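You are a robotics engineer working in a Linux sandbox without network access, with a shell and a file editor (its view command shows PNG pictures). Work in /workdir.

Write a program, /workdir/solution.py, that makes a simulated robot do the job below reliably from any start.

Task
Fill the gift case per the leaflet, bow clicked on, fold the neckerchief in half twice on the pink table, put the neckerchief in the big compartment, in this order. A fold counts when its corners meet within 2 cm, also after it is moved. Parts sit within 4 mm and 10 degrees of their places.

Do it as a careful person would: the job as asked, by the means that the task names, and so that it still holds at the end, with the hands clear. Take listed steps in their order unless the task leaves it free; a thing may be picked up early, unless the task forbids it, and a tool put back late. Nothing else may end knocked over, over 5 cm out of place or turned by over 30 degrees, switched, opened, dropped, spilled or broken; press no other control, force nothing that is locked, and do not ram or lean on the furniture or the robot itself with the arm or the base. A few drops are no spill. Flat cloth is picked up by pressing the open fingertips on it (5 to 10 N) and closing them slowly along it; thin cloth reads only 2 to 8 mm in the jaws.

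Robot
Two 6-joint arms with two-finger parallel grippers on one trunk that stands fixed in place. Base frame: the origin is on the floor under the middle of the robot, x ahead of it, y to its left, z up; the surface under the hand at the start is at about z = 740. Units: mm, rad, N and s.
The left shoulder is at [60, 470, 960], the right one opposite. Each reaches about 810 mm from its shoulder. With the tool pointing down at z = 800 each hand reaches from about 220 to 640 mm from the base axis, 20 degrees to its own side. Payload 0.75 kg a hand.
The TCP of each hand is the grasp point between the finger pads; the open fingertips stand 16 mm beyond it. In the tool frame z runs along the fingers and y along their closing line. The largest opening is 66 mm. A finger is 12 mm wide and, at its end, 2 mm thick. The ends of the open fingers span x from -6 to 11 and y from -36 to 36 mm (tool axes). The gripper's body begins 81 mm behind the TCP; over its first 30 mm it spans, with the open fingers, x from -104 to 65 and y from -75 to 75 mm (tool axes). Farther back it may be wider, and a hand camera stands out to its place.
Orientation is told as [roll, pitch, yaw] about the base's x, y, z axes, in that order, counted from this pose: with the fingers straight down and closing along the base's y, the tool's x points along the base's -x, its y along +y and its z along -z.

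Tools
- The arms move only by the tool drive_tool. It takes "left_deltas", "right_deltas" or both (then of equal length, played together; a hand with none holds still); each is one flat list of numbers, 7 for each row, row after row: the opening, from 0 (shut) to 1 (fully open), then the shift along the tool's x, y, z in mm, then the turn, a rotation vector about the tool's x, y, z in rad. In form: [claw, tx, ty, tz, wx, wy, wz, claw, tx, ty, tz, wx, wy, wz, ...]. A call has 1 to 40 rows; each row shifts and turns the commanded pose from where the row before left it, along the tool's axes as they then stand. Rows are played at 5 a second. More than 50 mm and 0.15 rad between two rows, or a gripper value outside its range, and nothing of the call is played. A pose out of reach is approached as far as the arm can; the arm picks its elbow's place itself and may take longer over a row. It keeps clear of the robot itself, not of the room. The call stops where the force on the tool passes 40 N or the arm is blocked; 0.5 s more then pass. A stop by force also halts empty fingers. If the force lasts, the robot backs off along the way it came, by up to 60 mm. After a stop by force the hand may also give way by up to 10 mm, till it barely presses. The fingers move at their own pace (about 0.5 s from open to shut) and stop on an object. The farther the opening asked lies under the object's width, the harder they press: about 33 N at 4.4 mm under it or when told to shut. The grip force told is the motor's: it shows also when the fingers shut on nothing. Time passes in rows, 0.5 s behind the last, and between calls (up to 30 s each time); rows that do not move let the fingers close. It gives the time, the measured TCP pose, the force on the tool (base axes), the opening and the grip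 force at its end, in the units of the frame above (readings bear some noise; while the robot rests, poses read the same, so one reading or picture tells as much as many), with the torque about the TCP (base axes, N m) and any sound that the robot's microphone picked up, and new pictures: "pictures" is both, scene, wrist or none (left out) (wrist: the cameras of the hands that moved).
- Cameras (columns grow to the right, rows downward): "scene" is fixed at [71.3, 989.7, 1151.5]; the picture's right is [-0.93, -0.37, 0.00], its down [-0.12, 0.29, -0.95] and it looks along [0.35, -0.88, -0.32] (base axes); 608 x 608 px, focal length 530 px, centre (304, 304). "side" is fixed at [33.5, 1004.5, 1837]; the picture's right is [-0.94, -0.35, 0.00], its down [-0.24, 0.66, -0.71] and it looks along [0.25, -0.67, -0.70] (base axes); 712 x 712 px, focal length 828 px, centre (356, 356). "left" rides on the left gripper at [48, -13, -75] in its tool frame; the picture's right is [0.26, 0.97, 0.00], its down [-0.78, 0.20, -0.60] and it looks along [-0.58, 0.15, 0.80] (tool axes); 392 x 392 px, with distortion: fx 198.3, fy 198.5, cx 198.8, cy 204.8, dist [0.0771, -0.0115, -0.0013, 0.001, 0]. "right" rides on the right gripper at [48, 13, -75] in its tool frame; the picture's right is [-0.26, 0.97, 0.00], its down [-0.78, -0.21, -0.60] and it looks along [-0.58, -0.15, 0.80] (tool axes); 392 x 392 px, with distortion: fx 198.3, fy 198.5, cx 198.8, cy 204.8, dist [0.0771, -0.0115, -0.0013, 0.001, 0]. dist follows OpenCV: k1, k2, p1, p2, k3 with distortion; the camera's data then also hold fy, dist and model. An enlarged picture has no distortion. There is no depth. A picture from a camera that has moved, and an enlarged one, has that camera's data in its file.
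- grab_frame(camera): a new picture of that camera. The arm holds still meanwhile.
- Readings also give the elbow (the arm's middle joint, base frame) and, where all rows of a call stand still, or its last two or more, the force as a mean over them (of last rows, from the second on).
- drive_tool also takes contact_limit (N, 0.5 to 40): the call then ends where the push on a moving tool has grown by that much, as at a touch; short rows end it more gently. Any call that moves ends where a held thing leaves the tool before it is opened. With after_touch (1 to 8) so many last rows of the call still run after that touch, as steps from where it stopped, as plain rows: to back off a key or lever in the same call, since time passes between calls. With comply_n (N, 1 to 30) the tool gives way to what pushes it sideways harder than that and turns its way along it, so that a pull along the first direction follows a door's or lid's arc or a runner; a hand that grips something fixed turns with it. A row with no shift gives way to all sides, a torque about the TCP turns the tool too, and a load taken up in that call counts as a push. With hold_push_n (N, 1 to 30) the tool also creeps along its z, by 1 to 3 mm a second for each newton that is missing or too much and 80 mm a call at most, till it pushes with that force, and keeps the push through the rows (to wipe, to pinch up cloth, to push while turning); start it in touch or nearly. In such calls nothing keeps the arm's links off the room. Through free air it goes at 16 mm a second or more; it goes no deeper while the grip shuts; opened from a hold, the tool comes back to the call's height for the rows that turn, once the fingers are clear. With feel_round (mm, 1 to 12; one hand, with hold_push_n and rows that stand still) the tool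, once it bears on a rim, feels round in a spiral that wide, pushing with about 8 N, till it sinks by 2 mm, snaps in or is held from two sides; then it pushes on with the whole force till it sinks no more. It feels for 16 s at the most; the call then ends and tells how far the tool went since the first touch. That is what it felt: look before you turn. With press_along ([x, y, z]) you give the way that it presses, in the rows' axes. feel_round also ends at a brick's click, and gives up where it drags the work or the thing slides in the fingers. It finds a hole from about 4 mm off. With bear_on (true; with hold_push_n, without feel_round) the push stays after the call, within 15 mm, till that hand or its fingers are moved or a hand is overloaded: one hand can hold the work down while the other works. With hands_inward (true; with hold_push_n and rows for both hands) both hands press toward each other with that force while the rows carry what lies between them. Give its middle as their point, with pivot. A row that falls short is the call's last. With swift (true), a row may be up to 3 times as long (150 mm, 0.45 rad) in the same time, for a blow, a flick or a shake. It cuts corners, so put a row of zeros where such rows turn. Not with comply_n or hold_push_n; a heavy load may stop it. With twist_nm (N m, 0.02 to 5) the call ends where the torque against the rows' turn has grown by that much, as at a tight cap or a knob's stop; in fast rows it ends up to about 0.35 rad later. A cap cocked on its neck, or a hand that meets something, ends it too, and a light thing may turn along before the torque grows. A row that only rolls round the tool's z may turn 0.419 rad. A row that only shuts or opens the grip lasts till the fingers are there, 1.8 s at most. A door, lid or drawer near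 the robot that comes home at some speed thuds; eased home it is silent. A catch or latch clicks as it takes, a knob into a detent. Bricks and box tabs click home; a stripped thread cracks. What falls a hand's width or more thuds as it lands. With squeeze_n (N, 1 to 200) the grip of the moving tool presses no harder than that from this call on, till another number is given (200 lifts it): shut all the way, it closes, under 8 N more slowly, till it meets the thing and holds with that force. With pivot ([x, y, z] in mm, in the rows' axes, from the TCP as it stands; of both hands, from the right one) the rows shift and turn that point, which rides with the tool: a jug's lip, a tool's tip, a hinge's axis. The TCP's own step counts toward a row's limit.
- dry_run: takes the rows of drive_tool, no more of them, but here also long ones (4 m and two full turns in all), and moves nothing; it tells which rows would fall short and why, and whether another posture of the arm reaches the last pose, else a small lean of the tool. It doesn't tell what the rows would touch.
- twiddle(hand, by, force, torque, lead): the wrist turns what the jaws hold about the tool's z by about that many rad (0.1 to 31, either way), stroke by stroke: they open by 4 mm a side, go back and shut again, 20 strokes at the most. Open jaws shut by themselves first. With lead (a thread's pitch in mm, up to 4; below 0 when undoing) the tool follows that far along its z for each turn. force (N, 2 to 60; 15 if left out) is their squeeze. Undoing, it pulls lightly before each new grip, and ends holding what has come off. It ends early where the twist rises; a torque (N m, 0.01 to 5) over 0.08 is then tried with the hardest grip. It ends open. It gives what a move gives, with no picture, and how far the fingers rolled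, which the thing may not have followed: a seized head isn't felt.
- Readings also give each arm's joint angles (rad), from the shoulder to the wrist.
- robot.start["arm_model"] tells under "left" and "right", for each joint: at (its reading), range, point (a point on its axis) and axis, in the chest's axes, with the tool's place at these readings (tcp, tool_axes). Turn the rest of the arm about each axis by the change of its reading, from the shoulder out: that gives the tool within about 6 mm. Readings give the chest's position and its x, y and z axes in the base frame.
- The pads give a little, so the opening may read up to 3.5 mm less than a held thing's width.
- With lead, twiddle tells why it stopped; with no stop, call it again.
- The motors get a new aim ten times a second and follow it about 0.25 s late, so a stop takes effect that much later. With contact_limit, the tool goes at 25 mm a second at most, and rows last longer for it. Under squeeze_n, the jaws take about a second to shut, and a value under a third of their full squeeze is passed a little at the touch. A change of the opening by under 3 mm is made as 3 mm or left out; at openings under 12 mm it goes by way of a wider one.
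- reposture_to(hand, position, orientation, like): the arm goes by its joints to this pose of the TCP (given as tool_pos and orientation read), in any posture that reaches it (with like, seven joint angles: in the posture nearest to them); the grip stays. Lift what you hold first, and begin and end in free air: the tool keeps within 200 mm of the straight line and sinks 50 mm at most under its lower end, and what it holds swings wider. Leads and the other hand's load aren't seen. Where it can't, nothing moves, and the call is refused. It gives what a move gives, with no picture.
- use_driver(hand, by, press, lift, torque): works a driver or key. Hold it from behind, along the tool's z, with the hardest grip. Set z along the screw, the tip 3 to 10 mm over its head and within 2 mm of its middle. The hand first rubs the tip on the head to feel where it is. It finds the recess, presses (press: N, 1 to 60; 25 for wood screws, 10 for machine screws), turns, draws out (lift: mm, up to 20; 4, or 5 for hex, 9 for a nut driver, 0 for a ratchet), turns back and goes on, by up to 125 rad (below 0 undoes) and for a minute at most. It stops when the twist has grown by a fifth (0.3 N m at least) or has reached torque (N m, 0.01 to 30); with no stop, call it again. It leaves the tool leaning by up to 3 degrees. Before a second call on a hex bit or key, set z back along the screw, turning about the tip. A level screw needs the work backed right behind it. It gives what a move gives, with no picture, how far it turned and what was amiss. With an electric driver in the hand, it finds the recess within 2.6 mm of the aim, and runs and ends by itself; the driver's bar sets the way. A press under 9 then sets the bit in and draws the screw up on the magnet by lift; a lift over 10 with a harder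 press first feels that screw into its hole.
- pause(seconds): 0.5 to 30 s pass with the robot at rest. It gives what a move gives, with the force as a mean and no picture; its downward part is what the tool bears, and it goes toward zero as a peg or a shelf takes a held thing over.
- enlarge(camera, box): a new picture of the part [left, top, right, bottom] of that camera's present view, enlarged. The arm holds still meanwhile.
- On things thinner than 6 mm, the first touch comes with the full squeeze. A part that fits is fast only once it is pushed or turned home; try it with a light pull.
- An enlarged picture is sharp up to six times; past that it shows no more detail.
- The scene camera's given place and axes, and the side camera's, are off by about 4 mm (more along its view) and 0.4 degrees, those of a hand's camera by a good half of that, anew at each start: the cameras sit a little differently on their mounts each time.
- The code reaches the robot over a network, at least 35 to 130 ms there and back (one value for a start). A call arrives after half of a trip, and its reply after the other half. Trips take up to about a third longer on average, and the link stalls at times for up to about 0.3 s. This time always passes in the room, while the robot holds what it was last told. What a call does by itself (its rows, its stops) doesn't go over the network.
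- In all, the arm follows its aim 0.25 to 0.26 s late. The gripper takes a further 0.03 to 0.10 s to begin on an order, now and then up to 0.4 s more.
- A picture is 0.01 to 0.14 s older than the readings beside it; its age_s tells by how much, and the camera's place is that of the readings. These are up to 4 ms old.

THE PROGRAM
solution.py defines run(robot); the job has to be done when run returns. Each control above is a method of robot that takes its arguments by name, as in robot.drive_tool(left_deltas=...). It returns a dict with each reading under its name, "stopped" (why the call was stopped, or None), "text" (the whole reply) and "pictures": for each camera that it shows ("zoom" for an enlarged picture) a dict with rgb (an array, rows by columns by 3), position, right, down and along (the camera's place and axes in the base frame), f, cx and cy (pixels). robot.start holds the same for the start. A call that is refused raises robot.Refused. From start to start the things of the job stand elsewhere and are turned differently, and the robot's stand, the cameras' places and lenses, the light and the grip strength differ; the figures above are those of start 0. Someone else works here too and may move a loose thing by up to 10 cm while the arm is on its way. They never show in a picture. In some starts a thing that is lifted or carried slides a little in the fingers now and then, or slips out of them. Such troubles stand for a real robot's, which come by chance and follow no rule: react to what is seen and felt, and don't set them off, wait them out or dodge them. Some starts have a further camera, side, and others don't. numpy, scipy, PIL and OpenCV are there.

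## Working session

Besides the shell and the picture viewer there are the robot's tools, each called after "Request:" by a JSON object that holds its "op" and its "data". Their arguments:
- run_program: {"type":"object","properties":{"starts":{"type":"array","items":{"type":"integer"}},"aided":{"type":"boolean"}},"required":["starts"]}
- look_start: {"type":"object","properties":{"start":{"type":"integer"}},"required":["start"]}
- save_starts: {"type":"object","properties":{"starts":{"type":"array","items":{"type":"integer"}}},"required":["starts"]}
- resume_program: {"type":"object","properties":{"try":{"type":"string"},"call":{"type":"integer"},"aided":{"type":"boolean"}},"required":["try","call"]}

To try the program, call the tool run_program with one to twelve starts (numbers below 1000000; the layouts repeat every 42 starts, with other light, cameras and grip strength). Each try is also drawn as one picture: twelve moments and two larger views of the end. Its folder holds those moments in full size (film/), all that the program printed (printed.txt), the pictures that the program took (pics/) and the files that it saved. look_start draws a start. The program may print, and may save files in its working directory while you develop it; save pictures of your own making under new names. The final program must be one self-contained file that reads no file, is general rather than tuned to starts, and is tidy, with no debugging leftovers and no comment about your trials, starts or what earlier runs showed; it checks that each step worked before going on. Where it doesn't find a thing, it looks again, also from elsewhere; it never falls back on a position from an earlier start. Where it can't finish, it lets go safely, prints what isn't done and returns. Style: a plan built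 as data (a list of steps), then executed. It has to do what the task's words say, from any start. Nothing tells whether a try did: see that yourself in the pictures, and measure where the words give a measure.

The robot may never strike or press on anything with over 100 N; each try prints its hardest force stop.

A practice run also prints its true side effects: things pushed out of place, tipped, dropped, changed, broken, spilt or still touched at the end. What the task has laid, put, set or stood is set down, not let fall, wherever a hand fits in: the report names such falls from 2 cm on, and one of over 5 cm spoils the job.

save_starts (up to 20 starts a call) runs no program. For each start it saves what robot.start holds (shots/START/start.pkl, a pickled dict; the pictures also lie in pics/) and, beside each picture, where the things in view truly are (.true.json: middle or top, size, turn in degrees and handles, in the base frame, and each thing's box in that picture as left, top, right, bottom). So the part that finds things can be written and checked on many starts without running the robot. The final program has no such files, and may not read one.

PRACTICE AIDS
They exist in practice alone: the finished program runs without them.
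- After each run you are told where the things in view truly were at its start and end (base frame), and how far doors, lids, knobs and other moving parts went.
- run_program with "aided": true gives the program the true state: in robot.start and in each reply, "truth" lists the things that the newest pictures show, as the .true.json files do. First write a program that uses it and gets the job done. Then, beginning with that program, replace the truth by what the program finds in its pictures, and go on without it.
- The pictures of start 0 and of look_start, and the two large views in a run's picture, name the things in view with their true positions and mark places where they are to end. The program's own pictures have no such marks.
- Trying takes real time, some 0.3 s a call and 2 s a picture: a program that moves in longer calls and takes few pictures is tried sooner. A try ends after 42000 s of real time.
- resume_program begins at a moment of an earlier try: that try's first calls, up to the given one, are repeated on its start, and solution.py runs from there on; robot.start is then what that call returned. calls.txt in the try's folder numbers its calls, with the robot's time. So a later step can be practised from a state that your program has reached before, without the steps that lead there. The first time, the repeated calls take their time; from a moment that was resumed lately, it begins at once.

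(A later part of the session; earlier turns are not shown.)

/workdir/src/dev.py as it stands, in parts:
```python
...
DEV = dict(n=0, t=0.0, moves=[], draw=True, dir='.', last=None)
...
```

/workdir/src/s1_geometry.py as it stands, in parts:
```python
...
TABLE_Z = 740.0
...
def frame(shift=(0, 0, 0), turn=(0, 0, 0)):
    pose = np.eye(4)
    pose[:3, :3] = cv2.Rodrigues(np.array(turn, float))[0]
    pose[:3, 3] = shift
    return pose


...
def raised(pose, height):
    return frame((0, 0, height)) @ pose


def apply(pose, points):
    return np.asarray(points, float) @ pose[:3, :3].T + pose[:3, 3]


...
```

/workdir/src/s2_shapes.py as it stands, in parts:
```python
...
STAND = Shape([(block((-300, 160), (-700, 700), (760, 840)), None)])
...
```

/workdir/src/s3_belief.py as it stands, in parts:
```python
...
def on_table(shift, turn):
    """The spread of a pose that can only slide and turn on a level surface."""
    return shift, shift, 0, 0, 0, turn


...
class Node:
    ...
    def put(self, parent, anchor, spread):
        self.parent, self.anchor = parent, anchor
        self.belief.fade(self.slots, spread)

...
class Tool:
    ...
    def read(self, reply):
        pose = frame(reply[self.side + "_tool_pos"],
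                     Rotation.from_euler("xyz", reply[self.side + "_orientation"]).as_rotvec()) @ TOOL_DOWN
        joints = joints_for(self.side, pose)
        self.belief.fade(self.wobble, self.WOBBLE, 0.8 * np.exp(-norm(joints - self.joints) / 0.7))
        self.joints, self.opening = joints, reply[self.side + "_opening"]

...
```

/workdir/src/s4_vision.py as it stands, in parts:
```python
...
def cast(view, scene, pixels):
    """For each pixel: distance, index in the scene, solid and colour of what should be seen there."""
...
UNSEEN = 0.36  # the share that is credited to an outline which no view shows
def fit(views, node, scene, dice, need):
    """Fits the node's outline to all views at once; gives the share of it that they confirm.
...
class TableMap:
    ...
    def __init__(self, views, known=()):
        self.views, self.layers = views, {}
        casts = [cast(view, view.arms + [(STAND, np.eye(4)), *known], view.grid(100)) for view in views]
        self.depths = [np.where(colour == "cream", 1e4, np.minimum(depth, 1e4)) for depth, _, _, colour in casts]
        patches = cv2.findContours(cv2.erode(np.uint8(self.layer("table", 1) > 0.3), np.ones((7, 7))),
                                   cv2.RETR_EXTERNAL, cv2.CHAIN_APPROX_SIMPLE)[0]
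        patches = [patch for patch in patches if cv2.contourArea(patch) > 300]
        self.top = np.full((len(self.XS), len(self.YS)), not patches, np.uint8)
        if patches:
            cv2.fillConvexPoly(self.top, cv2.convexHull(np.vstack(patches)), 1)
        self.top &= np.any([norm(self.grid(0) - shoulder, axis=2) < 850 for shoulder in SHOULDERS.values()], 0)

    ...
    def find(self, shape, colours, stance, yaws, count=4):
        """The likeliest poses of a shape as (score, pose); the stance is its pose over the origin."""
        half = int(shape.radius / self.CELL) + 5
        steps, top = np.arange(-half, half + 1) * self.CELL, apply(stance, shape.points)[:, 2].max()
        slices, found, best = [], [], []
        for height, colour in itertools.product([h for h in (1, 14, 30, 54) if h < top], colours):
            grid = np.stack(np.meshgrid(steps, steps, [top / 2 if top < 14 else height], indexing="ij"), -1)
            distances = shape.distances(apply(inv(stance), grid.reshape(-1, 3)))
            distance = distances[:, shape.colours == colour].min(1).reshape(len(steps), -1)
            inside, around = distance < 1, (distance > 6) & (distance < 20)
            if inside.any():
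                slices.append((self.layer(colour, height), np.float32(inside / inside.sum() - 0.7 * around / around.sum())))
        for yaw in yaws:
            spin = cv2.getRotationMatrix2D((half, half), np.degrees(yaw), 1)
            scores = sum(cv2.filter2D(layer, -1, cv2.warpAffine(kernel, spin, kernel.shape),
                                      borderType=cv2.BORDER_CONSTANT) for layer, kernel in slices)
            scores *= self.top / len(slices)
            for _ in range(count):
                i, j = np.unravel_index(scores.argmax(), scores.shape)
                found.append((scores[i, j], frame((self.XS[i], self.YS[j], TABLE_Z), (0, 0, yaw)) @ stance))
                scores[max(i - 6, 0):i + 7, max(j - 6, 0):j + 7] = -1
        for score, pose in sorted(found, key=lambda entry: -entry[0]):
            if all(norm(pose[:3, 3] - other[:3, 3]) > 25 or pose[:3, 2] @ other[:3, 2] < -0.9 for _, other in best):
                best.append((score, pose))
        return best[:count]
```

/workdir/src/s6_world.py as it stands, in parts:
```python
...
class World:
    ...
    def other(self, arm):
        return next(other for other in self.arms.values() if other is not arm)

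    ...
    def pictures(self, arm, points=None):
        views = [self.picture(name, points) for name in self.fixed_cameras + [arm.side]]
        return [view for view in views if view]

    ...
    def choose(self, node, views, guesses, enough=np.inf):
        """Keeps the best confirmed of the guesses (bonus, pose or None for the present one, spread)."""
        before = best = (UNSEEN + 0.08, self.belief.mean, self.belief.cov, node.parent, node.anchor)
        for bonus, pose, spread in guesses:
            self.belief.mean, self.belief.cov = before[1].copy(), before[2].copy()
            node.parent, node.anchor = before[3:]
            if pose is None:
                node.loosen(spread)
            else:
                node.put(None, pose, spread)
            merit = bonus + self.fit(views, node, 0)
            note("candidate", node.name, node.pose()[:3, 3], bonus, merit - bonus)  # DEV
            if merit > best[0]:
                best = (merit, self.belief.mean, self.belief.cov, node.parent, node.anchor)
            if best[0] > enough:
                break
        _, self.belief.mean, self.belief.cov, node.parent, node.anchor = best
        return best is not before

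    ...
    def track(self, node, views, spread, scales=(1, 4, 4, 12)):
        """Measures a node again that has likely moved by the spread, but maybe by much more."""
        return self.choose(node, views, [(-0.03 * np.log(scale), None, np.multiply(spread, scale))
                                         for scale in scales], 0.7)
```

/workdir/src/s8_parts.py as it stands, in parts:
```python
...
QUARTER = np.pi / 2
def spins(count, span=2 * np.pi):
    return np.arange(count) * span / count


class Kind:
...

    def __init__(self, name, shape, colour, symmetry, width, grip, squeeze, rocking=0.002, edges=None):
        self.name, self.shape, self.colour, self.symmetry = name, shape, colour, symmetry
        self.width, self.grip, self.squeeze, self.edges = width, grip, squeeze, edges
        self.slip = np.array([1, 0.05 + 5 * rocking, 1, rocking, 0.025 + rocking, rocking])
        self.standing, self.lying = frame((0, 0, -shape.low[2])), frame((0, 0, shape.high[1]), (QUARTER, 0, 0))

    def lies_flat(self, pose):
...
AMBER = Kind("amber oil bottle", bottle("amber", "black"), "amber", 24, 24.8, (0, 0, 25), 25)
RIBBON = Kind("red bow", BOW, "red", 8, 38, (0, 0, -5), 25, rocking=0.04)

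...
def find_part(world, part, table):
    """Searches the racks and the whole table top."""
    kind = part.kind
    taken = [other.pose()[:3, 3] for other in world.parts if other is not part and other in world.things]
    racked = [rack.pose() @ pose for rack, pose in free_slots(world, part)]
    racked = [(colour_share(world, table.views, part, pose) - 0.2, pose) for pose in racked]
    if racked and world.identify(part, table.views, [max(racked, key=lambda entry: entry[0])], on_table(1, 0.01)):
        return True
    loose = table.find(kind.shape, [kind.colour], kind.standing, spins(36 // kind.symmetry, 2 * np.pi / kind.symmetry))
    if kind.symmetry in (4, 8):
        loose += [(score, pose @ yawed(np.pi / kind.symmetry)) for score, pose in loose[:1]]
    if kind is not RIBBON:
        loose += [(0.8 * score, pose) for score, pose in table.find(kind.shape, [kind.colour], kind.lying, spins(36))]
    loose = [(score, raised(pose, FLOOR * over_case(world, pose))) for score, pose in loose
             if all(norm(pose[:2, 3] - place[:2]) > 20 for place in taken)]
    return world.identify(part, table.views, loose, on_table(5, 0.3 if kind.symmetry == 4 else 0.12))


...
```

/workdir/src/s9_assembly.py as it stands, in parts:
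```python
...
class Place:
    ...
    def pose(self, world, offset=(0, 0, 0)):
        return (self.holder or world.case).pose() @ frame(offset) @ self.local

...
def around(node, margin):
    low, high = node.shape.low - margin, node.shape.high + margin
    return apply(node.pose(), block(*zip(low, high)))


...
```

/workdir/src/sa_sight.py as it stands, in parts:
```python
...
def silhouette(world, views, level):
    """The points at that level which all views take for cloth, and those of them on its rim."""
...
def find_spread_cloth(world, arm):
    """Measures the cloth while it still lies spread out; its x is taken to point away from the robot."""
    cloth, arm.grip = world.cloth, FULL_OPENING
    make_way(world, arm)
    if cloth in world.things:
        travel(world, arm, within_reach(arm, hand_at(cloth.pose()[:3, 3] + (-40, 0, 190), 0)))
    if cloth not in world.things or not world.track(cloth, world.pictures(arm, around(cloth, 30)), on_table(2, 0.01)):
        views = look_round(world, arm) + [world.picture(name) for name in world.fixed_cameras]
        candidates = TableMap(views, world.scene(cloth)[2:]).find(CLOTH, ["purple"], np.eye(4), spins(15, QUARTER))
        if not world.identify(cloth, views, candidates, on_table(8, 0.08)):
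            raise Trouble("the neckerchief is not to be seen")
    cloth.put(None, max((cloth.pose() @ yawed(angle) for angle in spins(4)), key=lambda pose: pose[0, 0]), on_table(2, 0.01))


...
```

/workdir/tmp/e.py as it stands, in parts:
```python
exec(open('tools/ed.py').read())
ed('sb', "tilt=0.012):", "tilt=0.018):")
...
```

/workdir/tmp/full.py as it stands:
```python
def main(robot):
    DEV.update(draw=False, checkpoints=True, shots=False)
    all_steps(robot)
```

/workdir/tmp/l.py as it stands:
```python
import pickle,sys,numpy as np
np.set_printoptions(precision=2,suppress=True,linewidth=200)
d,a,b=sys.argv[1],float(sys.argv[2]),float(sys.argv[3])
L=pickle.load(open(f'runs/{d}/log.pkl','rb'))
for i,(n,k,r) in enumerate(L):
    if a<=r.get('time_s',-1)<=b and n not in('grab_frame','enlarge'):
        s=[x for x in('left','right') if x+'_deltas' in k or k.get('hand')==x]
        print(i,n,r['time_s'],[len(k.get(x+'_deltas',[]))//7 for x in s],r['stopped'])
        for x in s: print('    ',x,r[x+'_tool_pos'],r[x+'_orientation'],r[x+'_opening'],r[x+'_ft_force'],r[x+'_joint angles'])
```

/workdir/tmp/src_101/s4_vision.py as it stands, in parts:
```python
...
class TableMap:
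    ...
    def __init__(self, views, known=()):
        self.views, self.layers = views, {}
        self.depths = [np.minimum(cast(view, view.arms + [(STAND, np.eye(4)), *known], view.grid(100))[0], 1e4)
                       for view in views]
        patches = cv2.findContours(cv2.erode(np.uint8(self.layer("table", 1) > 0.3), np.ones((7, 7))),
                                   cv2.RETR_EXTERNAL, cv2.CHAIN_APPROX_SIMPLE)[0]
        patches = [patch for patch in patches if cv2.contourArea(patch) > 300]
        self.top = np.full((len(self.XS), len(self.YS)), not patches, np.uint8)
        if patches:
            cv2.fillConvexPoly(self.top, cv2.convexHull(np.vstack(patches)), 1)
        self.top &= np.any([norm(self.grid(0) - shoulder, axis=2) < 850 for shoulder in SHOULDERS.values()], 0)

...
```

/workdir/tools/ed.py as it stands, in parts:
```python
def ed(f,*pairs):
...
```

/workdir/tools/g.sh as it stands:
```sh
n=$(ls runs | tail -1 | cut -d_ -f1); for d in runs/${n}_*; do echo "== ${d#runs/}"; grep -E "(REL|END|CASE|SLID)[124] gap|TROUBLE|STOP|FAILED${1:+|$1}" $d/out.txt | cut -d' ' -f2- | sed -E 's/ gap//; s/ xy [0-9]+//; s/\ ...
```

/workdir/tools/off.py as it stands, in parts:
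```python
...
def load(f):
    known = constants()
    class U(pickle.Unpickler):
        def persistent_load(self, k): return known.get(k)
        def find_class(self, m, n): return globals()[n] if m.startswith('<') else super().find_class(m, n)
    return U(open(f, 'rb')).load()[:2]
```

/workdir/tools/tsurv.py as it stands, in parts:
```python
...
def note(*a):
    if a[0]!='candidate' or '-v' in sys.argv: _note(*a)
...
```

```bash
cd /workdir && python3 - <<'E'
exec(open('tools/ed.py').read())
ed('s4',('        casts = [cast','        patches = cv2.findC'),'''        self.depths = [np.minimum(cast(view, view.arms + [(STAND, np.eye(4)), *known], view.grid(100))[0], 1e4)
                       for view in views]
''',
('        for height, colour in itertools.product([h','            distances = shape.dist'),'''        heights = (1, 9) if 2 < top < 14 else [height for height in (1, 14, 30, 54) if height < top]
        for height, colour in itertools.product(heights, colours):
            grid = np.stack(np.meshgrid(steps, steps, [top / 2 if top < 14 else height], indexing="ij"), -1)
''','pose[:3, 2] @ other[:3, 2] < -0.9','pose[:3, 2] @ other[:3, 2] < 0.3')
ed('s6',('            merit = bonus + self.fit','            if best[0] > enough'),'''            share = self.fit(views, node, 0)
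            note("candidate", node.name, node.pose()[:3, 3], bonus, share)  # DEV
            if share > UNSEEN and bonus + share > best[0]:
                best = (bonus + share, self.belief.mean, self.belief.cov, node.parent, node.anchor)
''')
ed('s8','rocking=0.002, edges=None):','rocking=0.002, edges=None, fall=QUARTER):',
'''        self.standing, self.lying = frame((0, 0, -shape.low[2])), frame((0, 0, shape.high[1]), (QUARTER, 0, 0))
''','''        self.standing, self.lying = (raised(turn, -apply(turn, shape.points)[:, 2].min())
                                     for turn in (np.eye(4), frame(turn=(fall, 0, 0))))
''','rocking=0.04)','rocking=0.04, fall=0.84)',
'''    if kind is not RIBBON:
        loose += [(0.8 * score, pose) for score, pose in table.find(kind.shape, [kind.colour], kind.lying, spins(36))]
''','''    loose += [(0.8 * score, pose) for score, pose in table.find(kind.shape, [kind.colour], kind.lying, spins(36), 6)]
''')
ed('sa','''    if cloth not in world.things or not world.track(cloth, world.pictures(arm, around(cloth, 30)), on_table(2, 0.01)):
''','''    views = world.pictures(arm, around(cloth, 30))
    if cloth not in world.things or not world.track(cloth, views, on_table(2, 0.01)):
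''','''    cloth.put(None, max((cloth''','''    note("AREA", len(silhouette(world, views, TABLE_Z - 1)[0]) / 170 ** 2)  # DEV
    cloth.put(None, max((cloth''')
E
sed -i 's/heights = (1, 9) if 2 < top < 14/heights = (1, 9) if "ply" in colours and top < 14/' src/s4_vision.py; cat tmp/full.py | sh tools/b.sh; python3 tools/tsurv.py -n runs/100_start29 runs/103_start30 | cut -c1-700
```

```text
0 ERR gift  [  0.   0. -25.] 0; leaflet @[705. -71. 740.] -3; long ra @[415. 202. 740.] -0; short r @[285. 316. 740.] 0; necke [-0.2 -1.   0. ] -9; soap  [0.9 0.2 0. ] -0; incen [0.5 1.2 0. ] -0; rose  [1.5 0.4 0. ] 0; amber [1.2 1.1 0. ] 0; red b [0.4 0.5 0. ] 45; short [0.5 0.4 0. ] 0; short [0.4 0.3 0. ] -0; short [0.5 0.8 0. ] 0; greet [0.3 1.4 0. ] 0; long  [ 0.3 -0.2  0. ] -0 MISSING []
15s [ 12.  -5. -11. -16.  -6.  12.  -3.   2.   2.  -0.  14.   0.]
0 ERR gift  [  0.   0. -25.] 0; leaflet @[679.  62. 740.] -19; long ra @[415. 202. 740.] -0; short r @[285. 315. 740.] 0; necke [-0.4 -1.   0. ] 22; soap  [-0.1  0.9  0. ] 0; incen [0.4 1.  0. ] -0; rose  [0.8 0.9 0. ] 0; amber [0.7 1.  0. ] 0; red b [0.2 0.7 0. ] -45; short [0.3 0.3 0. ] -0; short [0.  0.5 0. ] -0; short [0.2 0.5 0. ] -0; greet [0.2 0.9 0. ] -0; long  [ 0.6 -0.2  0.5] -0 MISSING []
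16s [ 11.   5. -11. -39.  25.  62.   2.  -1.  -0.  -1.   1.   0.]
```

Request:
{"op": "run_program", "data": {"starts": [63,58,56,61,67,46], "aided": true}}

```text
start 63: the program ran to its end; ended at 771 s after 549 calls; force stops 0; side effects: none; picture: runs/105_start63/film.png
truly, at the start (base frame, mm): long divider middle [330.0, 277.0, 759.0], turned 5.0 degrees; short divider middle [285.0, 383.0, 765.0], turned -90.0 degrees; short divider middle [285.0, 347.0, 765.0], turned -90.0 degrees; short divider middle [285.0, 311.0, 765.0], turned -90.0 degrees; greeting card middle [285.0, 419.0, 767.0], turned 0.0 degrees; soap box middle [527.0, 305.0, 779.0], turned -95.0 degrees; rose water bottle middle [595.0, 329.0, 785.0], turned 92.0 degrees; amber oil bottle middle [574.0, 458.0, 785.0], turned -176.0 degrees; incense box middle [556.0, 392.0, 779.0], turned 60.0 degrees; red bow middle [470.0, 395.0, 752.0], turned -157.0 degrees; neckerchief middle [376.0, -246.0, 740.0], its own corners [[205.0, -77.0, 740.0], [207.0, -417.0, 740.0], [547.0, -415.0, 740.0], [545.0, -75.0, 740.0]], 100% lying open; pink table top [580.0, -20.0, 740.0], turned -90.0 degrees; big compartment top [447.0, 95.0, 746.0], turned -90.0 degrees; gift case middle [415.0, 95.0, 765.0], turned -90.0 degrees
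truly, at the end (base frame, mm): long divider middle [335.0, 95.0, 765.0], turned -90.0 degrees; short divider middle [306.0, 145.0, 765.0], turned -90.0 degrees; short divider middle [306.0, 96.0, 765.0], turned -90.0 degrees; short divider middle [306.0, 45.0, 765.0], turned -90.0 degrees; greeting card middle [552.0, 38.0, 799.0], turned 90.0 degrees; soap box middle [306.0, 173.0, 785.0], turned 179.0 degrees; rose water bottle middle [306.0, 120.0, 791.0], turned 47.0 degrees; amber oil bottle middle [305.0, 71.0, 791.0], turned 122.0 degrees; incense box middle [307.0, 19.0, 785.0], turned 0.0 degrees; red bow middle [552.0, 97.0, 788.0], turned -180.0 degrees; neckerchief middle [441.0, 82.0, 750.0], its own corners [[381.0, 21.0, 750.0], [386.0, 2.0, 752.0], [388.0, 12.0, 756.0], [382.0, 14.0, 746.0]], 20% lying open; big compartment top [445.0, 96.0, 746.0], turned -90.0 degrees; gift case middle [414.0, 96.0, 765.0], turned -90.0 degrees

start 58: the program ran to its end; ended at 815 s after 578 calls; force stops 0; side effects: none; picture: runs/105_start58/film.png
truly, at the start (base frame, mm): long divider middle [415.0, 202.0, 765.0], turned 0.0 degrees; short divider middle [285.0, 333.0, 765.0], turned -90.0 degrees; short divider middle [285.0, 297.0, 765.0], turned -90.0 degrees; short divider middle [285.0, 261.0, 765.0], turned -90.0 degrees; greeting card middle [285.0, 369.0, 767.0], turned 0.0 degrees; soap box middle [508.0, 410.0, 779.0], turned 126.0 degrees; rose water bottle middle [402.0, 344.0, 785.0], turned 85.0 degrees; amber oil bottle middle [355.0, 276.0, 785.0], turned -100.0 degrees; incense box middle [328.0, 470.0, 779.0], turned -150.0 degrees; red bow middle [488.0, 261.0, 752.0], turned -70.0 degrees; neckerchief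 middle [410.0, -336.0, 740.0], its own corners [[236.0, -170.0, 740.0], [244.0, -510.0, 740.0], [584.0, -502.0, 740.0], [576.0, -162.0, 740.0]], 100% lying open; pink table top [580.0, -70.0, 740.0], turned -90.0 degrees; big compartment top [447.0, 45.0, 746.0], turned -90.0 degrees; gift case middle [415.0, 45.0, 765.0], turned -90.0 degrees
truly, at the end (base frame, mm): long divider middle [317.0, 67.0, 765.0], turned -90.0 degrees; short divider middle [288.0, 117.0, 765.0], turned -90.0 degrees; short divider middle [288.0, 67.0, 765.0], turned -90.0 degrees; short divider middle [288.0, 17.0, 765.0], turned -89.0 degrees; greeting card middle [534.0, 8.0, 799.0], turned 90.0 degrees; soap box middle [288.0, 143.0, 785.0], turned 0.0 degrees; rose water bottle middle [289.0, 92.0, 791.0], turned 41.0 degrees; amber oil bottle middle [290.0, 40.0, 791.0], turned -131.0 degrees; incense box middle [290.0, -10.0, 785.0], turned 89.0 degrees; red bow middle [535.0, 67.0, 788.0], turned -90.0 degrees; neckerchief middle [420.0, 69.0, 749.0], its own corners [[353.0, 3.0, 746.0], [364.0, -10.0, 748.0], [357.0, -1.0, 750.0], [362.0, 3.0, 746.0]], 20% lying open; big compartment top [428.0, 67.0, 746.0], turned -90.0 degrees; gift case middle [396.0, 67.0, 765.0], turned -90.0 degrees

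start 56: the program ran to its end; ended at 830 s after 596 calls; force stops 0; side effects: none; picture: runs/105_start56/film.png
truly, at the start (base frame, mm): long divider middle [572.0, 318.0, 759.0], turned 133.0 degrees; short divider middle [285.0, 333.0, 765.0], turned -90.0 degrees; short divider middle [285.0, 297.0, 765.0], turned -90.0 degrees; short divider middle [285.0, 261.0, 765.0], turned -90.0 degrees; greeting card middle [285.0, 369.0, 767.0], turned 0.0 degrees; soap box middle [258.0, 213.0, 779.0], turned -171.0 degrees; rose water bottle middle [377.0, 393.0, 785.0], turned 156.0 degrees; amber oil bottle middle [630.0, 460.0, 785.0], turned -175.0 degrees; incense box middle [473.0, 514.0, 779.0], turned 95.0 degrees; red bow middle [447.0, 396.0, 752.0], turned 163.0 degrees; neckerchief middle [394.0, -317.0, 740.0], its own corners [[233.0, -138.0, 740.0], [215.0, -478.0, 740.0], [555.0, -496.0, 740.0], [573.0, -156.0, 740.0]], 100% lying open; pink table top [580.0, -70.0, 740.0], turned -90.0 degrees; big compartment top [447.0, 45.0, 746.0], turned -90.0 degrees; gift case middle [415.0, 45.0, 765.0], turned -90.0 degrees; gift case leaflet middle [769.0, 128.0, 873.0], turned -89.0 degrees
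truly, at the end (base frame, mm): long divider middle [317.0, 63.0, 765.0], turned 91.0 degrees; short divider middle [285.0, 112.0, 765.0], turned -88.0 degrees; short divider middle [288.0, 62.0, 765.0], turned -88.0 degrees; short divider middle [288.0, 12.0, 765.0], turned 92.0 degrees; greeting card middle [535.0, 7.0, 799.0], turned 92.0 degrees; soap box middle [285.0, 137.0, 785.0], turned -179.0 degrees; rose water bottle middle [288.0, 85.0, 791.0], turned 117.0 degrees; amber oil bottle middle [290.0, 35.0, 791.0], turned 110.0 degrees; incense box middle [290.0, -15.0, 785.0], turned 1.0 degrees; red bow middle [534.0, 68.0, 788.0], turned 136.0 degrees; neckerchief middle [416.0, 62.0, 749.0], its own corners [[359.0, -13.0, 746.0], [370.0, -22.0, 747.0], [361.0, -19.0, 748.0], [369.0, -13.0, 746.0]], 20% lying open; pink table top [580.0, -70.0, 740.0], turned -90.0 degrees; big compartment top [427.0, 65.0, 746.0], turned -89.0 degrees; gift case middle [395.0, 65.0, 765.0], turned -89.0 degrees

start 61: the program ran to its end; ended at 419 s after 337 calls; force stops 0; side effects: none; picture: runs/105_start61/film.png
truly, at the start (base frame, mm): long divider middle [701.0, 384.0, 759.0], turned -32.0 degrees; short divider middle [285.0, 333.0, 765.0], turned -90.0 degrees; short divider middle [285.0, 297.0, 765.0], turned -90.0 degrees; short divider middle [285.0, 261.0, 765.0], turned -90.0 degrees; greeting card middle [285.0, 369.0, 767.0], turned 0.0 degrees; soap box middle [492.0, 258.0, 779.0], turned 45.0 degrees; rose water bottle middle [439.0, 463.0, 785.0], turned -157.0 degrees; amber oil bottle middle [607.0, 260.0, 785.0], turned -116.0 degrees; incense box middle [372.0, 492.0, 779.0], turned -172.0 degrees; red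 bow middle [512.0, 401.0, 752.0], turned -109.0 degrees; neckerchief middle [397.0, -314.0, 740.0], its own corners [[220.0, -152.0, 740.0], [235.0, -491.0, 740.0], [574.0, -476.0, 740.0], [559.0, -137.0, 740.0]], 100% lying open; pink table top [580.0, -70.0, 740.0], turned -90.0 degrees; big compartment top [447.0, 45.0, 746.0], turned -90.0 degrees; gift case middle [415.0, 45.0, 765.0], turned -90.0 degrees
truly, at the end (base frame, mm): long divider middle [316.0, 66.0, 765.0], turned 90.0 degrees; short divider middle [286.0, 116.0, 765.0], turned -91.0 degrees; short divider middle [287.0, 66.0, 765.0], turned -90.0 degrees; short divider middle [286.0, 16.0, 765.0], turned -91.0 degrees; greeting card middle [308.0, 342.0, 759.0], turned 10.0 degrees; soap box middle [286.0, 142.0, 785.0], turned 0.0 degrees; rose water bottle middle [286.0, 91.0, 791.0], turned 146.0 degrees; amber oil bottle middle [286.0, 41.0, 791.0], turned -150.0 degrees; incense box middle [287.0, -9.0, 785.0], turned 91.0 degrees; red bow middle [512.0, 401.0, 752.0], turned -109.0 degrees; neckerchief middle [397.0, -314.0, 740.0], its own corners [[220.0, -152.0, 740.0], [235.0, -491.0, 740.0], [574.0, -476.0, 740.0], [559.0, -137.0, 740.0]], 100% lying open; pink table top [580.0, -70.0, 740.0], turned -90.0 degrees; big compartment top [426.0, 66.0, 746.0], turned -90.0 degrees; gift case middle [394.0, 66.0, 765.0], turned -90.0 degrees

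start 67: the program ran to its end; ended at 699 s after 522 calls; force stops 0; side effects: none; picture: runs/105_start67/film.png
truly, at the start (base frame, mm): long divider middle [415.0, 202.0, 765.0], turned 0.0 degrees; short divider middle [285.0, 333.0, 765.0], turned -90.0 degrees; short divider middle [285.0, 297.0, 765.0], turned -90.0 degrees; short divider middle [285.0, 261.0, 765.0], turned -90.0 degrees; greeting card middle [285.0, 369.0, 767.0], turned 0.0 degrees; soap box middle [406.0, 509.0, 779.0], turned -132.0 degrees; rose water bottle middle [467.0, 264.0, 785.0], turned 103.0 degrees; amber oil bottle middle [514.0, 431.0, 785.0], turned 120.0 degrees; incense box middle [260.0, 414.0, 779.0], turned 17.0 degrees; red bow middle [434.0, 408.0, 752.0], turned 46.0 degrees; neckerchief middle [414.0, -252.0, 740.0], its own corners [[250.0, -76.0, 740.0], [238.0, -416.0, 740.0], [578.0, -428.0, 740.0], [590.0, -88.0, 740.0]], 100% lying open; pink table top [580.0, -70.0, 740.0], turned -90.0 degrees; big compartment top [447.0, 45.0, 746.0], turned -90.0 degrees; gift case middle [415.0, 45.0, 765.0], turned -90.0 degrees; gift case leaflet middle [717.0, 114.0, 873.0], turned -94.0 degrees
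truly, at the end (base frame, mm): long divider middle [318.0, 65.0, 765.0], turned -90.0 degrees; short divider middle [288.0, 114.0, 765.0], turned -90.0 degrees; short divider middle [288.0, 64.0, 765.0], turned -90.0 degrees; short divider middle [288.0, 14.0, 765.0], turned -90.0 degrees; soap box middle [289.0, 139.0, 785.0], turned 90.0 degrees; rose water bottle middle [288.0, 88.0, 791.0], turned 59.0 degrees; amber oil bottle middle [288.0, 39.0, 791.0], turned 70.0 degrees; incense box middle [288.0, -13.0, 785.0], turned -90.0 degrees; neckerchief middle [322.0, -120.0, 751.0], its own corners [[339.0, -206.0, 746.0], [413.0, -185.0, 740.0], [378.0, -193.0, 749.0], [352.0, -197.0, 740.0]], 22% lying open; pink table top [580.0, -70.0, 740.0], turned -90.0 degrees; big compartment top [428.0, 65.0, 746.0], turned -90.0 degrees; gift case middle [396.0, 65.0, 765.0], turned -90.0 degrees

start 46: the program ran to its end; ended at 764 s after 546 calls; force stops 0; side effects: none; picture: runs/105_start46/film.png
truly, at the start (base frame, mm): long divider middle [373.0, 440.0, 759.0], turned 102.0 degrees; short divider middle [285.0, 333.0, 765.0], turned -90.0 degrees; short divider middle [285.0, 297.0, 765.0], turned -90.0 degrees; short divider middle [285.0, 261.0, 765.0], turned -90.0 degrees; greeting card middle [285.0, 369.0, 767.0], turned 0.0 degrees; soap box middle [498.0, 298.0, 779.0], turned 133.0 degrees; rose water bottle middle [439.0, 501.0, 785.0], turned -1.0 degrees; amber oil bottle middle [567.0, 220.0, 785.0], turned -61.0 degrees; incense box middle [262.0, 461.0, 779.0], turned 48.0 degrees; red bow middle [648.0, 378.0, 752.0], turned 56.0 degrees; neckerchief middle [456.0, -313.0, 740.0], its own corners [[295.0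, -134.0, 740.0], [277.0, -474.0, 740.0], [617.0, -492.0, 740.0], [635.0, -152.0, 740.0]], 100% lying open; pink table top [580.0, -70.0, 740.0], turned -90.0 degrees; big compartment top [447.0, 45.0, 746.0], turned -90.0 degrees; gift case middle [415.0, 45.0, 765.0], turned -90.0 degrees
truly, at the end (base frame, mm): long divider middle [316.0, 67.0, 765.0], turned 90.0 degrees; short divider middle [286.0, 117.0, 765.0], turned -90.0 degrees; short divider middle [287.0, 66.0, 765.0], turned -90.0 degrees; short divider middle [286.0, 17.0, 765.0], turned -90.0 degrees; greeting card middle [533.0, 7.0, 799.0], turned 90.0 degrees; soap box middle [286.0, 142.0, 785.0], turned 90.0 degrees; rose water bottle middle [288.0, 91.0, 791.0], turned -63.0 degrees; amber oil bottle middle [285.0, 40.0, 791.0], turned -108.0 degrees; incense box middle [287.0, -9.0, 785.0], turned -1.0 degrees; red bow middle [533.0, 67.0, 788.0], turned 0.0 degrees; neckerchief middle [417.0, 75.0, 750.0], its own corners [[357.0, 9.0, 748.0], [356.0, -6.0, 748.0], [355.0, 8.0, 754.0], [362.0, 9.0, 746.0]], 19% lying open; pink table top [580.0, -70.0, 740.0], turned -90.0 degrees; big compartment top [426.0, 66.0, 746.0], turned -90.0 degrees; gift case middle [394.0, 66.0, 765.0], turned -90.0 degrees
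```

```bash
cd /workdir; sh tools/g.sh 'RETRY|SHUT|TEST|AREA'
```

```text
== 105_start46
AREA 0.98
AREA 0.98
SHUT (1.8, 10.2), (1.5, 22.1) 
TEST 'r', 'l' (1.8, 13.3), (1.5, 12.9) 
REL1 10 3,-5,5 4,7,6 0,-4 9 0.49
SHUT (1.8, 22.4) 
SHUT (2.1, 4.3) 
TEST 'r', 'l' (1.8, 13.4), (1.8, 13.5) 
REL2 15 -1,-2,5 12,2,5 -1,-2,8 -5,0 17 0.24
END4 16 -2,-2,3 13,3,3 -1,-2,8 -6,3 17 0.23
SHUT (2.7, 2.2) 
TEST 'r' (2.1, 13.1) 
INCASE4 16 0,-5,2 15,-6,2 1,-7,8 59,-60 31 0.19
== 105_start56
RETRY long divider
RETRY long divider
RETRY long divider
AREA 0.83
AREA 0.78
SHUT (1.5, 29.7), (1.9, 1.6) 
TEST 'r', 'l' (1.5, 15.1), (1.5, 15.0) 
REL1 12 8,-8,3 2,7,0 2,-4 10 0.48
SHUT (1.9, 30.3) 
SHUT (1.5, 30.1) 
TEST 'r', 'l' (1.9, 15.7), (1.9, 15.2) 
REL2 11 -2,-6,0 7,1,2 1,-6,7 -6,1 23 0.23
END4 14 -2,-8,0 7,3,1 1,-7,3 -9,5 22 0.23
SHUT (3.0, 8.1) 
TEST 'r' (2.3, 15.6) 
INCASE4 14 0,-10,0 9,1,1 6,-8,2 77,-56 28 0.20
== 105_start58
AREA 0.98
AREA 0.91
AREA 0.92
AREA 0.91
SHUT (1.8, 11.2), (1.8, 3.6) 
TEST 'r', 'l' (1.8, 15.7), (1.8, 15.2) 
REL1 8 1,-4,0 3,8,2 0,-4 16 0.48
SHUT (1.4, 31.6) 
SHUT (1.8, 30.9) 
TEST 'r', 'l' (1.8, 15.9), (1.8, 15.7) 
REL2 12 0,-4,0 10,2,2 4,0,5 -9,-3 25 0.23
END4 16 -1,-6,0 12,4,2 0,-3,4 -13,0 26 0.23
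SHUT (2.2, 31.0) 
TEST 'r' (2.5, 15.9) 
INCASE4 17 0,-9,0 13,2,2 4,-5,4 65,-62 29 0.20
== 105_start61
STOP 'stopped in row 6 (left hand): the held thing left the tool; the commanded pose is no
TROUBLE the arm was stopped
TROUBLE no way to grasp it
TROUBLE no way to grasp it
TROUBLE no way to grasp it
TROUBLE no way to grasp it
TROUBLE no way to grasp it
FAILED greeting card
== 105_start63
AREA 0.99
AREA 0.99
SHUT (1.6, 23.2), (1.6, 6.9) 
TEST 'r', 'l' (1.6, 16.3), (1.0, 16.8) 
REL1 15 -1,-12,9 8,6,4 -2,-3 9 0.49
SHUT (1.9, 9.3) 
SHUT (1.9, 4.9) 
TEST 'r', 'l' (1.9, 17.2), (1.6, 16.7) 
REL2 17 -7,-1,3 9,1,7 -3,5,8 -6,-4 21 0.23
END4 18 -7,0,3 10,4,6 -4,5,12 -7,-1 21 0.23
SHUT (2.6, 4.2) 
TEST 'r' (2.2, 17.3) 
INCASE4 20 -7,-1,4 12,4,6 2,6,10 83,-59 37 0.20
== 105_start67
AREA 0.91
AREA 0.91
SHUT (1.8, 11.9), (1.8, 15.1) 
TEST 'r', 'l' (1.8, 16.5), (1.8, 15.4) 
REL1 18 11,-13,7 6,7,0 -3,-1 11 0.50
SHUT (1.8, 32.9) 
STOP 'stopped in row 4 (left hand): the held thing left the tool; the commanded pose is no
CARRY STOP 0.0 
SHUT (1.6, 32.8) 
TEST 'r', 'l' (1.8, 16.5), (0.0, 26.0) 
SHUT (2.6, 5.1) 
TEST 'l' (2.1, 17.2) 
TROUBLE a corner of the neckerchief is not to be seen
TROUBLE the neckerchief does not lie folded in half
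TROUBLE the neckerchief does not lie folded in half
TROUBLE the neckerchief does not lie folded in half
TROUBLE the neckerchief does not lie folded in half
TROUBLE the neckerchief does not lie folded in half
FAILED second fold
```

```bash
cd /workdir && awk '/STEP greet/{p=1} p' runs/105_start61/out.txt | grep -v "gift case" | cut -c1-130; t=$(grep -m1 STOP runs/105_start61/out.txt | cut -d' ' -f1); python3 tmp/l.py 105_start61 $((t-6)) $((t+2)) | cut -c1-110; python3 - <<'E'
import pickle
for s in (61,67):
  L=pickle.load(open('/workdir/runs/105_start%d/log.pkl'%s,'rb'))
  for i,(n,k,r) in enumerate(L):
    if r.get('stopped'): print(i,r['stopped'],[L[j][2]['left_finger_force'] for j in range(i-3,i+1)],r.get('heard'))
E
ls runs/105_start61/pics/*.png | tail -12 | tr '\n' ' '
```

```text
380 STEP greeting card
380 CHECKPOINT step10 305
380 PLAN greeting card 2.18
380 take greeting card left [-17.2  25.6 120.8  -9.6  62.7 -10.6] 30.00
387 candidate greeting card [281.5 366.8 767. ] -0.00 0.84
387 ERR greet [-1.5  0.   0. ] 0 MISSING []
390 settle 2 [ 0.9 -0.3  0.2] [-4.  -4.9 -2.4]
392 settle 0 [ 0.7 -0.7  0.1] [-0.3 -0.6  5.4]
392 gripped 1.10 20.30 [0.3 1.3 3.5]
396 STOP ['stopped in row 6 (left hand): the held thing left the tool; the commanded pose is now the measured one']
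greeting card: the arm was stopped
396 TROUBLE the arm was stopped
418 candidate greeting card [281.6 295.4 767. ] 0.24 0.25
418 candidate greeting card [320.3 346.9 761. ] 0.18 0.46
418 candidate greeting card [ 820.3 -166.8  761. ] 0.13 0.00
418 candidate greeting card [729.  236.5 761. ] 0.10 0.43
418 candidate greeting card [850.8 247.5 761. ] 0.10 0.41
418 candidate greeting card [ 797.6 -162.7  741. ] 0.08 0.43
418 candidate greeting card [ 797.4 -163.2  741. ] 0.08 0.43
418 candidate greeting card [ 791.9 -166.7  741. ] 0.08 0.38
418 candidate greeting card [ 793.1 -165.3  741. ] 0.08 0.47
418 candidate greeting card [830.7 227.7 741. ] 0.08 0.63
418 candidate greeting card [830.7 227.7 741. ] 0.08 0.67
greeting card: no way to grasp it
418 TROUBLE no way to grasp it
greeting card: no way to grasp it
418 TROUBLE no way to grasp it
greeting card: no way to grasp it
418 TROUBLE no way to grasp it
greeting card: no way to grasp it
418 TROUBLE no way to grasp it
greeting card: no way to grasp it
418 TROUBLE no way to grasp it
418 FAILED greeting card
real 614.3499586582184 cpu 56.49293944
316 drive_tool 390.2 [2] None
     left [297.9, 366.5, 808.3] [-0.018, 0.534, 0.04] 20.0 [0.6, 1.1, 0.9] [0.276, 0.384, 0.0, 2.093, 0.19, 1.
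317 drive_tool 391.8 [5] None
     left [297.9, 366.1, 784.1] [-0.012, 0.538, 0.052] 20.0 [0.9, -0.6, 1.0] [0.276, 0.452, 0.0, 2.093, 0.199,
318 drive_tool 392.8 [1] None
     left [297.8, 366.3, 783.8] [-0.012, 0.538, 0.051] 1.1 [0.3, 1.3, 3.5] [0.276, 0.454, 0.0, 2.093, 0.197, 1
319 drive_tool 394.2 [4] None
     left [295.3, 367.3, 803.4] [-0.007, 0.544, 0.052] 1.1 [0.4, -0.9, -2.1] [0.276, 0.398, 0.0, 2.096, 0.19, 
320 drive_tool 396.5 [19] stopped in row 6 (left hand): the held thing left the tool; the commanded pose is no
     left [365.7, 313.2, 844.8] [0.056, 0.433, 0.359] 0.0 [-0.9, 0.6, -0.2] [0.342, 0.415, 0.0, 1.819, 0.239, 
321 drive_tool 397.5 [1] None
     left [365.8, 313.4, 844.7] [0.058, 0.433, 0.359] 10.0 [1.2, 0.1, -0.1] [0.342, 0.415, 0.0, 1.819, 0.237, 
320 stopped in row 6 (left hand): the held thing left the tool; the commanded pose is now the measured one [0.0, 20.3, 20.4, 15.0] None
463 stopped in row 4 (left hand): the held thing left the tool; the commanded pose is now the measured one [0.0, 32.9, 17.0, 25.4] None
runs/105_start61/pics/342_left.png runs/105_start61/pics/344_zoom.png runs/105_start61/pics/345_zoom.png runs/105_start61/pics/346_zoom.png runs/105_start61/pics/358_left.png runs/105_start61/pics/361_left.png runs/105_start61/pics/363_left.png runs/105_start61/pics/365_left.png runs/105_start61/pics/367_left.png runs/105_start61/pics/369_left.png runs/105_start61/pics/370_scene.png runs/105_start61/pics/371_side.png 
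```

```bash
cd /workdir && awk '/STEP second/{p=1} p' runs/105_start67/out.txt | grep -v -E "gift case|settle|^second" | cut -c1-150 | head -42
```

```text
547 STEP second fold
547 CHECKPOINT step14 427
550 PLACE [ 268.5 -148.4]
557 OUTLINE [ 397.7 -280.7] 3.51 [333.8 156.2] [343.  160.2]
557 STAGE [-47.2 -61. ] -1.08
565 touch right [0.7 0.8 1.3] [ 0.8 -0.5  4.6] [-0.1 -0.3  9.6]
576 OUTLINE [ 440.9 -218. ] 4.79 [332.9 156. ] [343.6 160. ]
576 STAGE [-0.4 -5.8] 0.20
582 CORNER right [[2,-3,0],[-5,2,0]]
589 CORNER left []
595 touch right [-0.3 -0.4 -0.5] [-1.5  0.1 -1.8] [ 0.7  0.3 17.6]
603 touch left [ 1.1 -2.   0.4] [-4.8 -8.2 -1.8] [-1.7  5.2 13.9]
603 CHECKPOINT press2 460
606 SHUT [(1.8, 32.9)]
610 STOP ['stopped in row 4 (left hand): the held thing left the tool; the commanded pose is now the measured one']
610 CARRY STOP [0.0]
611 UPl2 [[-10,-29,0],[-15,-23,0]]
615 SHUT [(1.6, 32.8)]
618 UPr2 [[-10,-24,6],[-4,-20,2]]
618 TEST ['r', 'l'] [(1.8, 16.5), (0.0, 26.0)]
618 HELD2 [[-10,-24,7],[-5,-20,2]] []
620 CORNER left []
627 touch left [-0.7  0.2  0.2] [ 3.1 -2.8 -1.8] [ 1.8 -6.5 13.4]
627 CHECKPOINT press2 478
630 SHUT [(2.6, 5.1)]
634 UPl2 []
634 TEST ['l'] [(2.1, 17.2)]
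634 HELD2 []
635 AT50_2 [[1,-24,11],[-2,-20,1]]
638 AT120_2 [[3,-24,9],[-2,-20,-1]]
641 AT210_2 [[3,-24,10],[-1,-21,-1]]
641 SEEN left []
641 SEEN right [[-15,-6,7],[-4,6,0]]
649 TROUBLE a corner of the neckerchief is not to be seen
661 PLACE [ 268.5 -148.4]
675 OUTLINE [ 320.1 -119.8] -8.64 [169.3 136.7] [190. 169.]
675 TROUBLE the neckerchief does not lie folded in half
675 PLACE [ 286.  -148.4]
680 OUTLINE [ 323.  -117.2] -11.46 [177.2 144.2] [164. 190.]
680 TROUBLE the neckerchief does not lie folded in half
680 PLACE [ 286.  -148.4]
689 OUTLINE [ 324.6 -116.6] -11.46 [180.1 142.4] [164. 190.]
```

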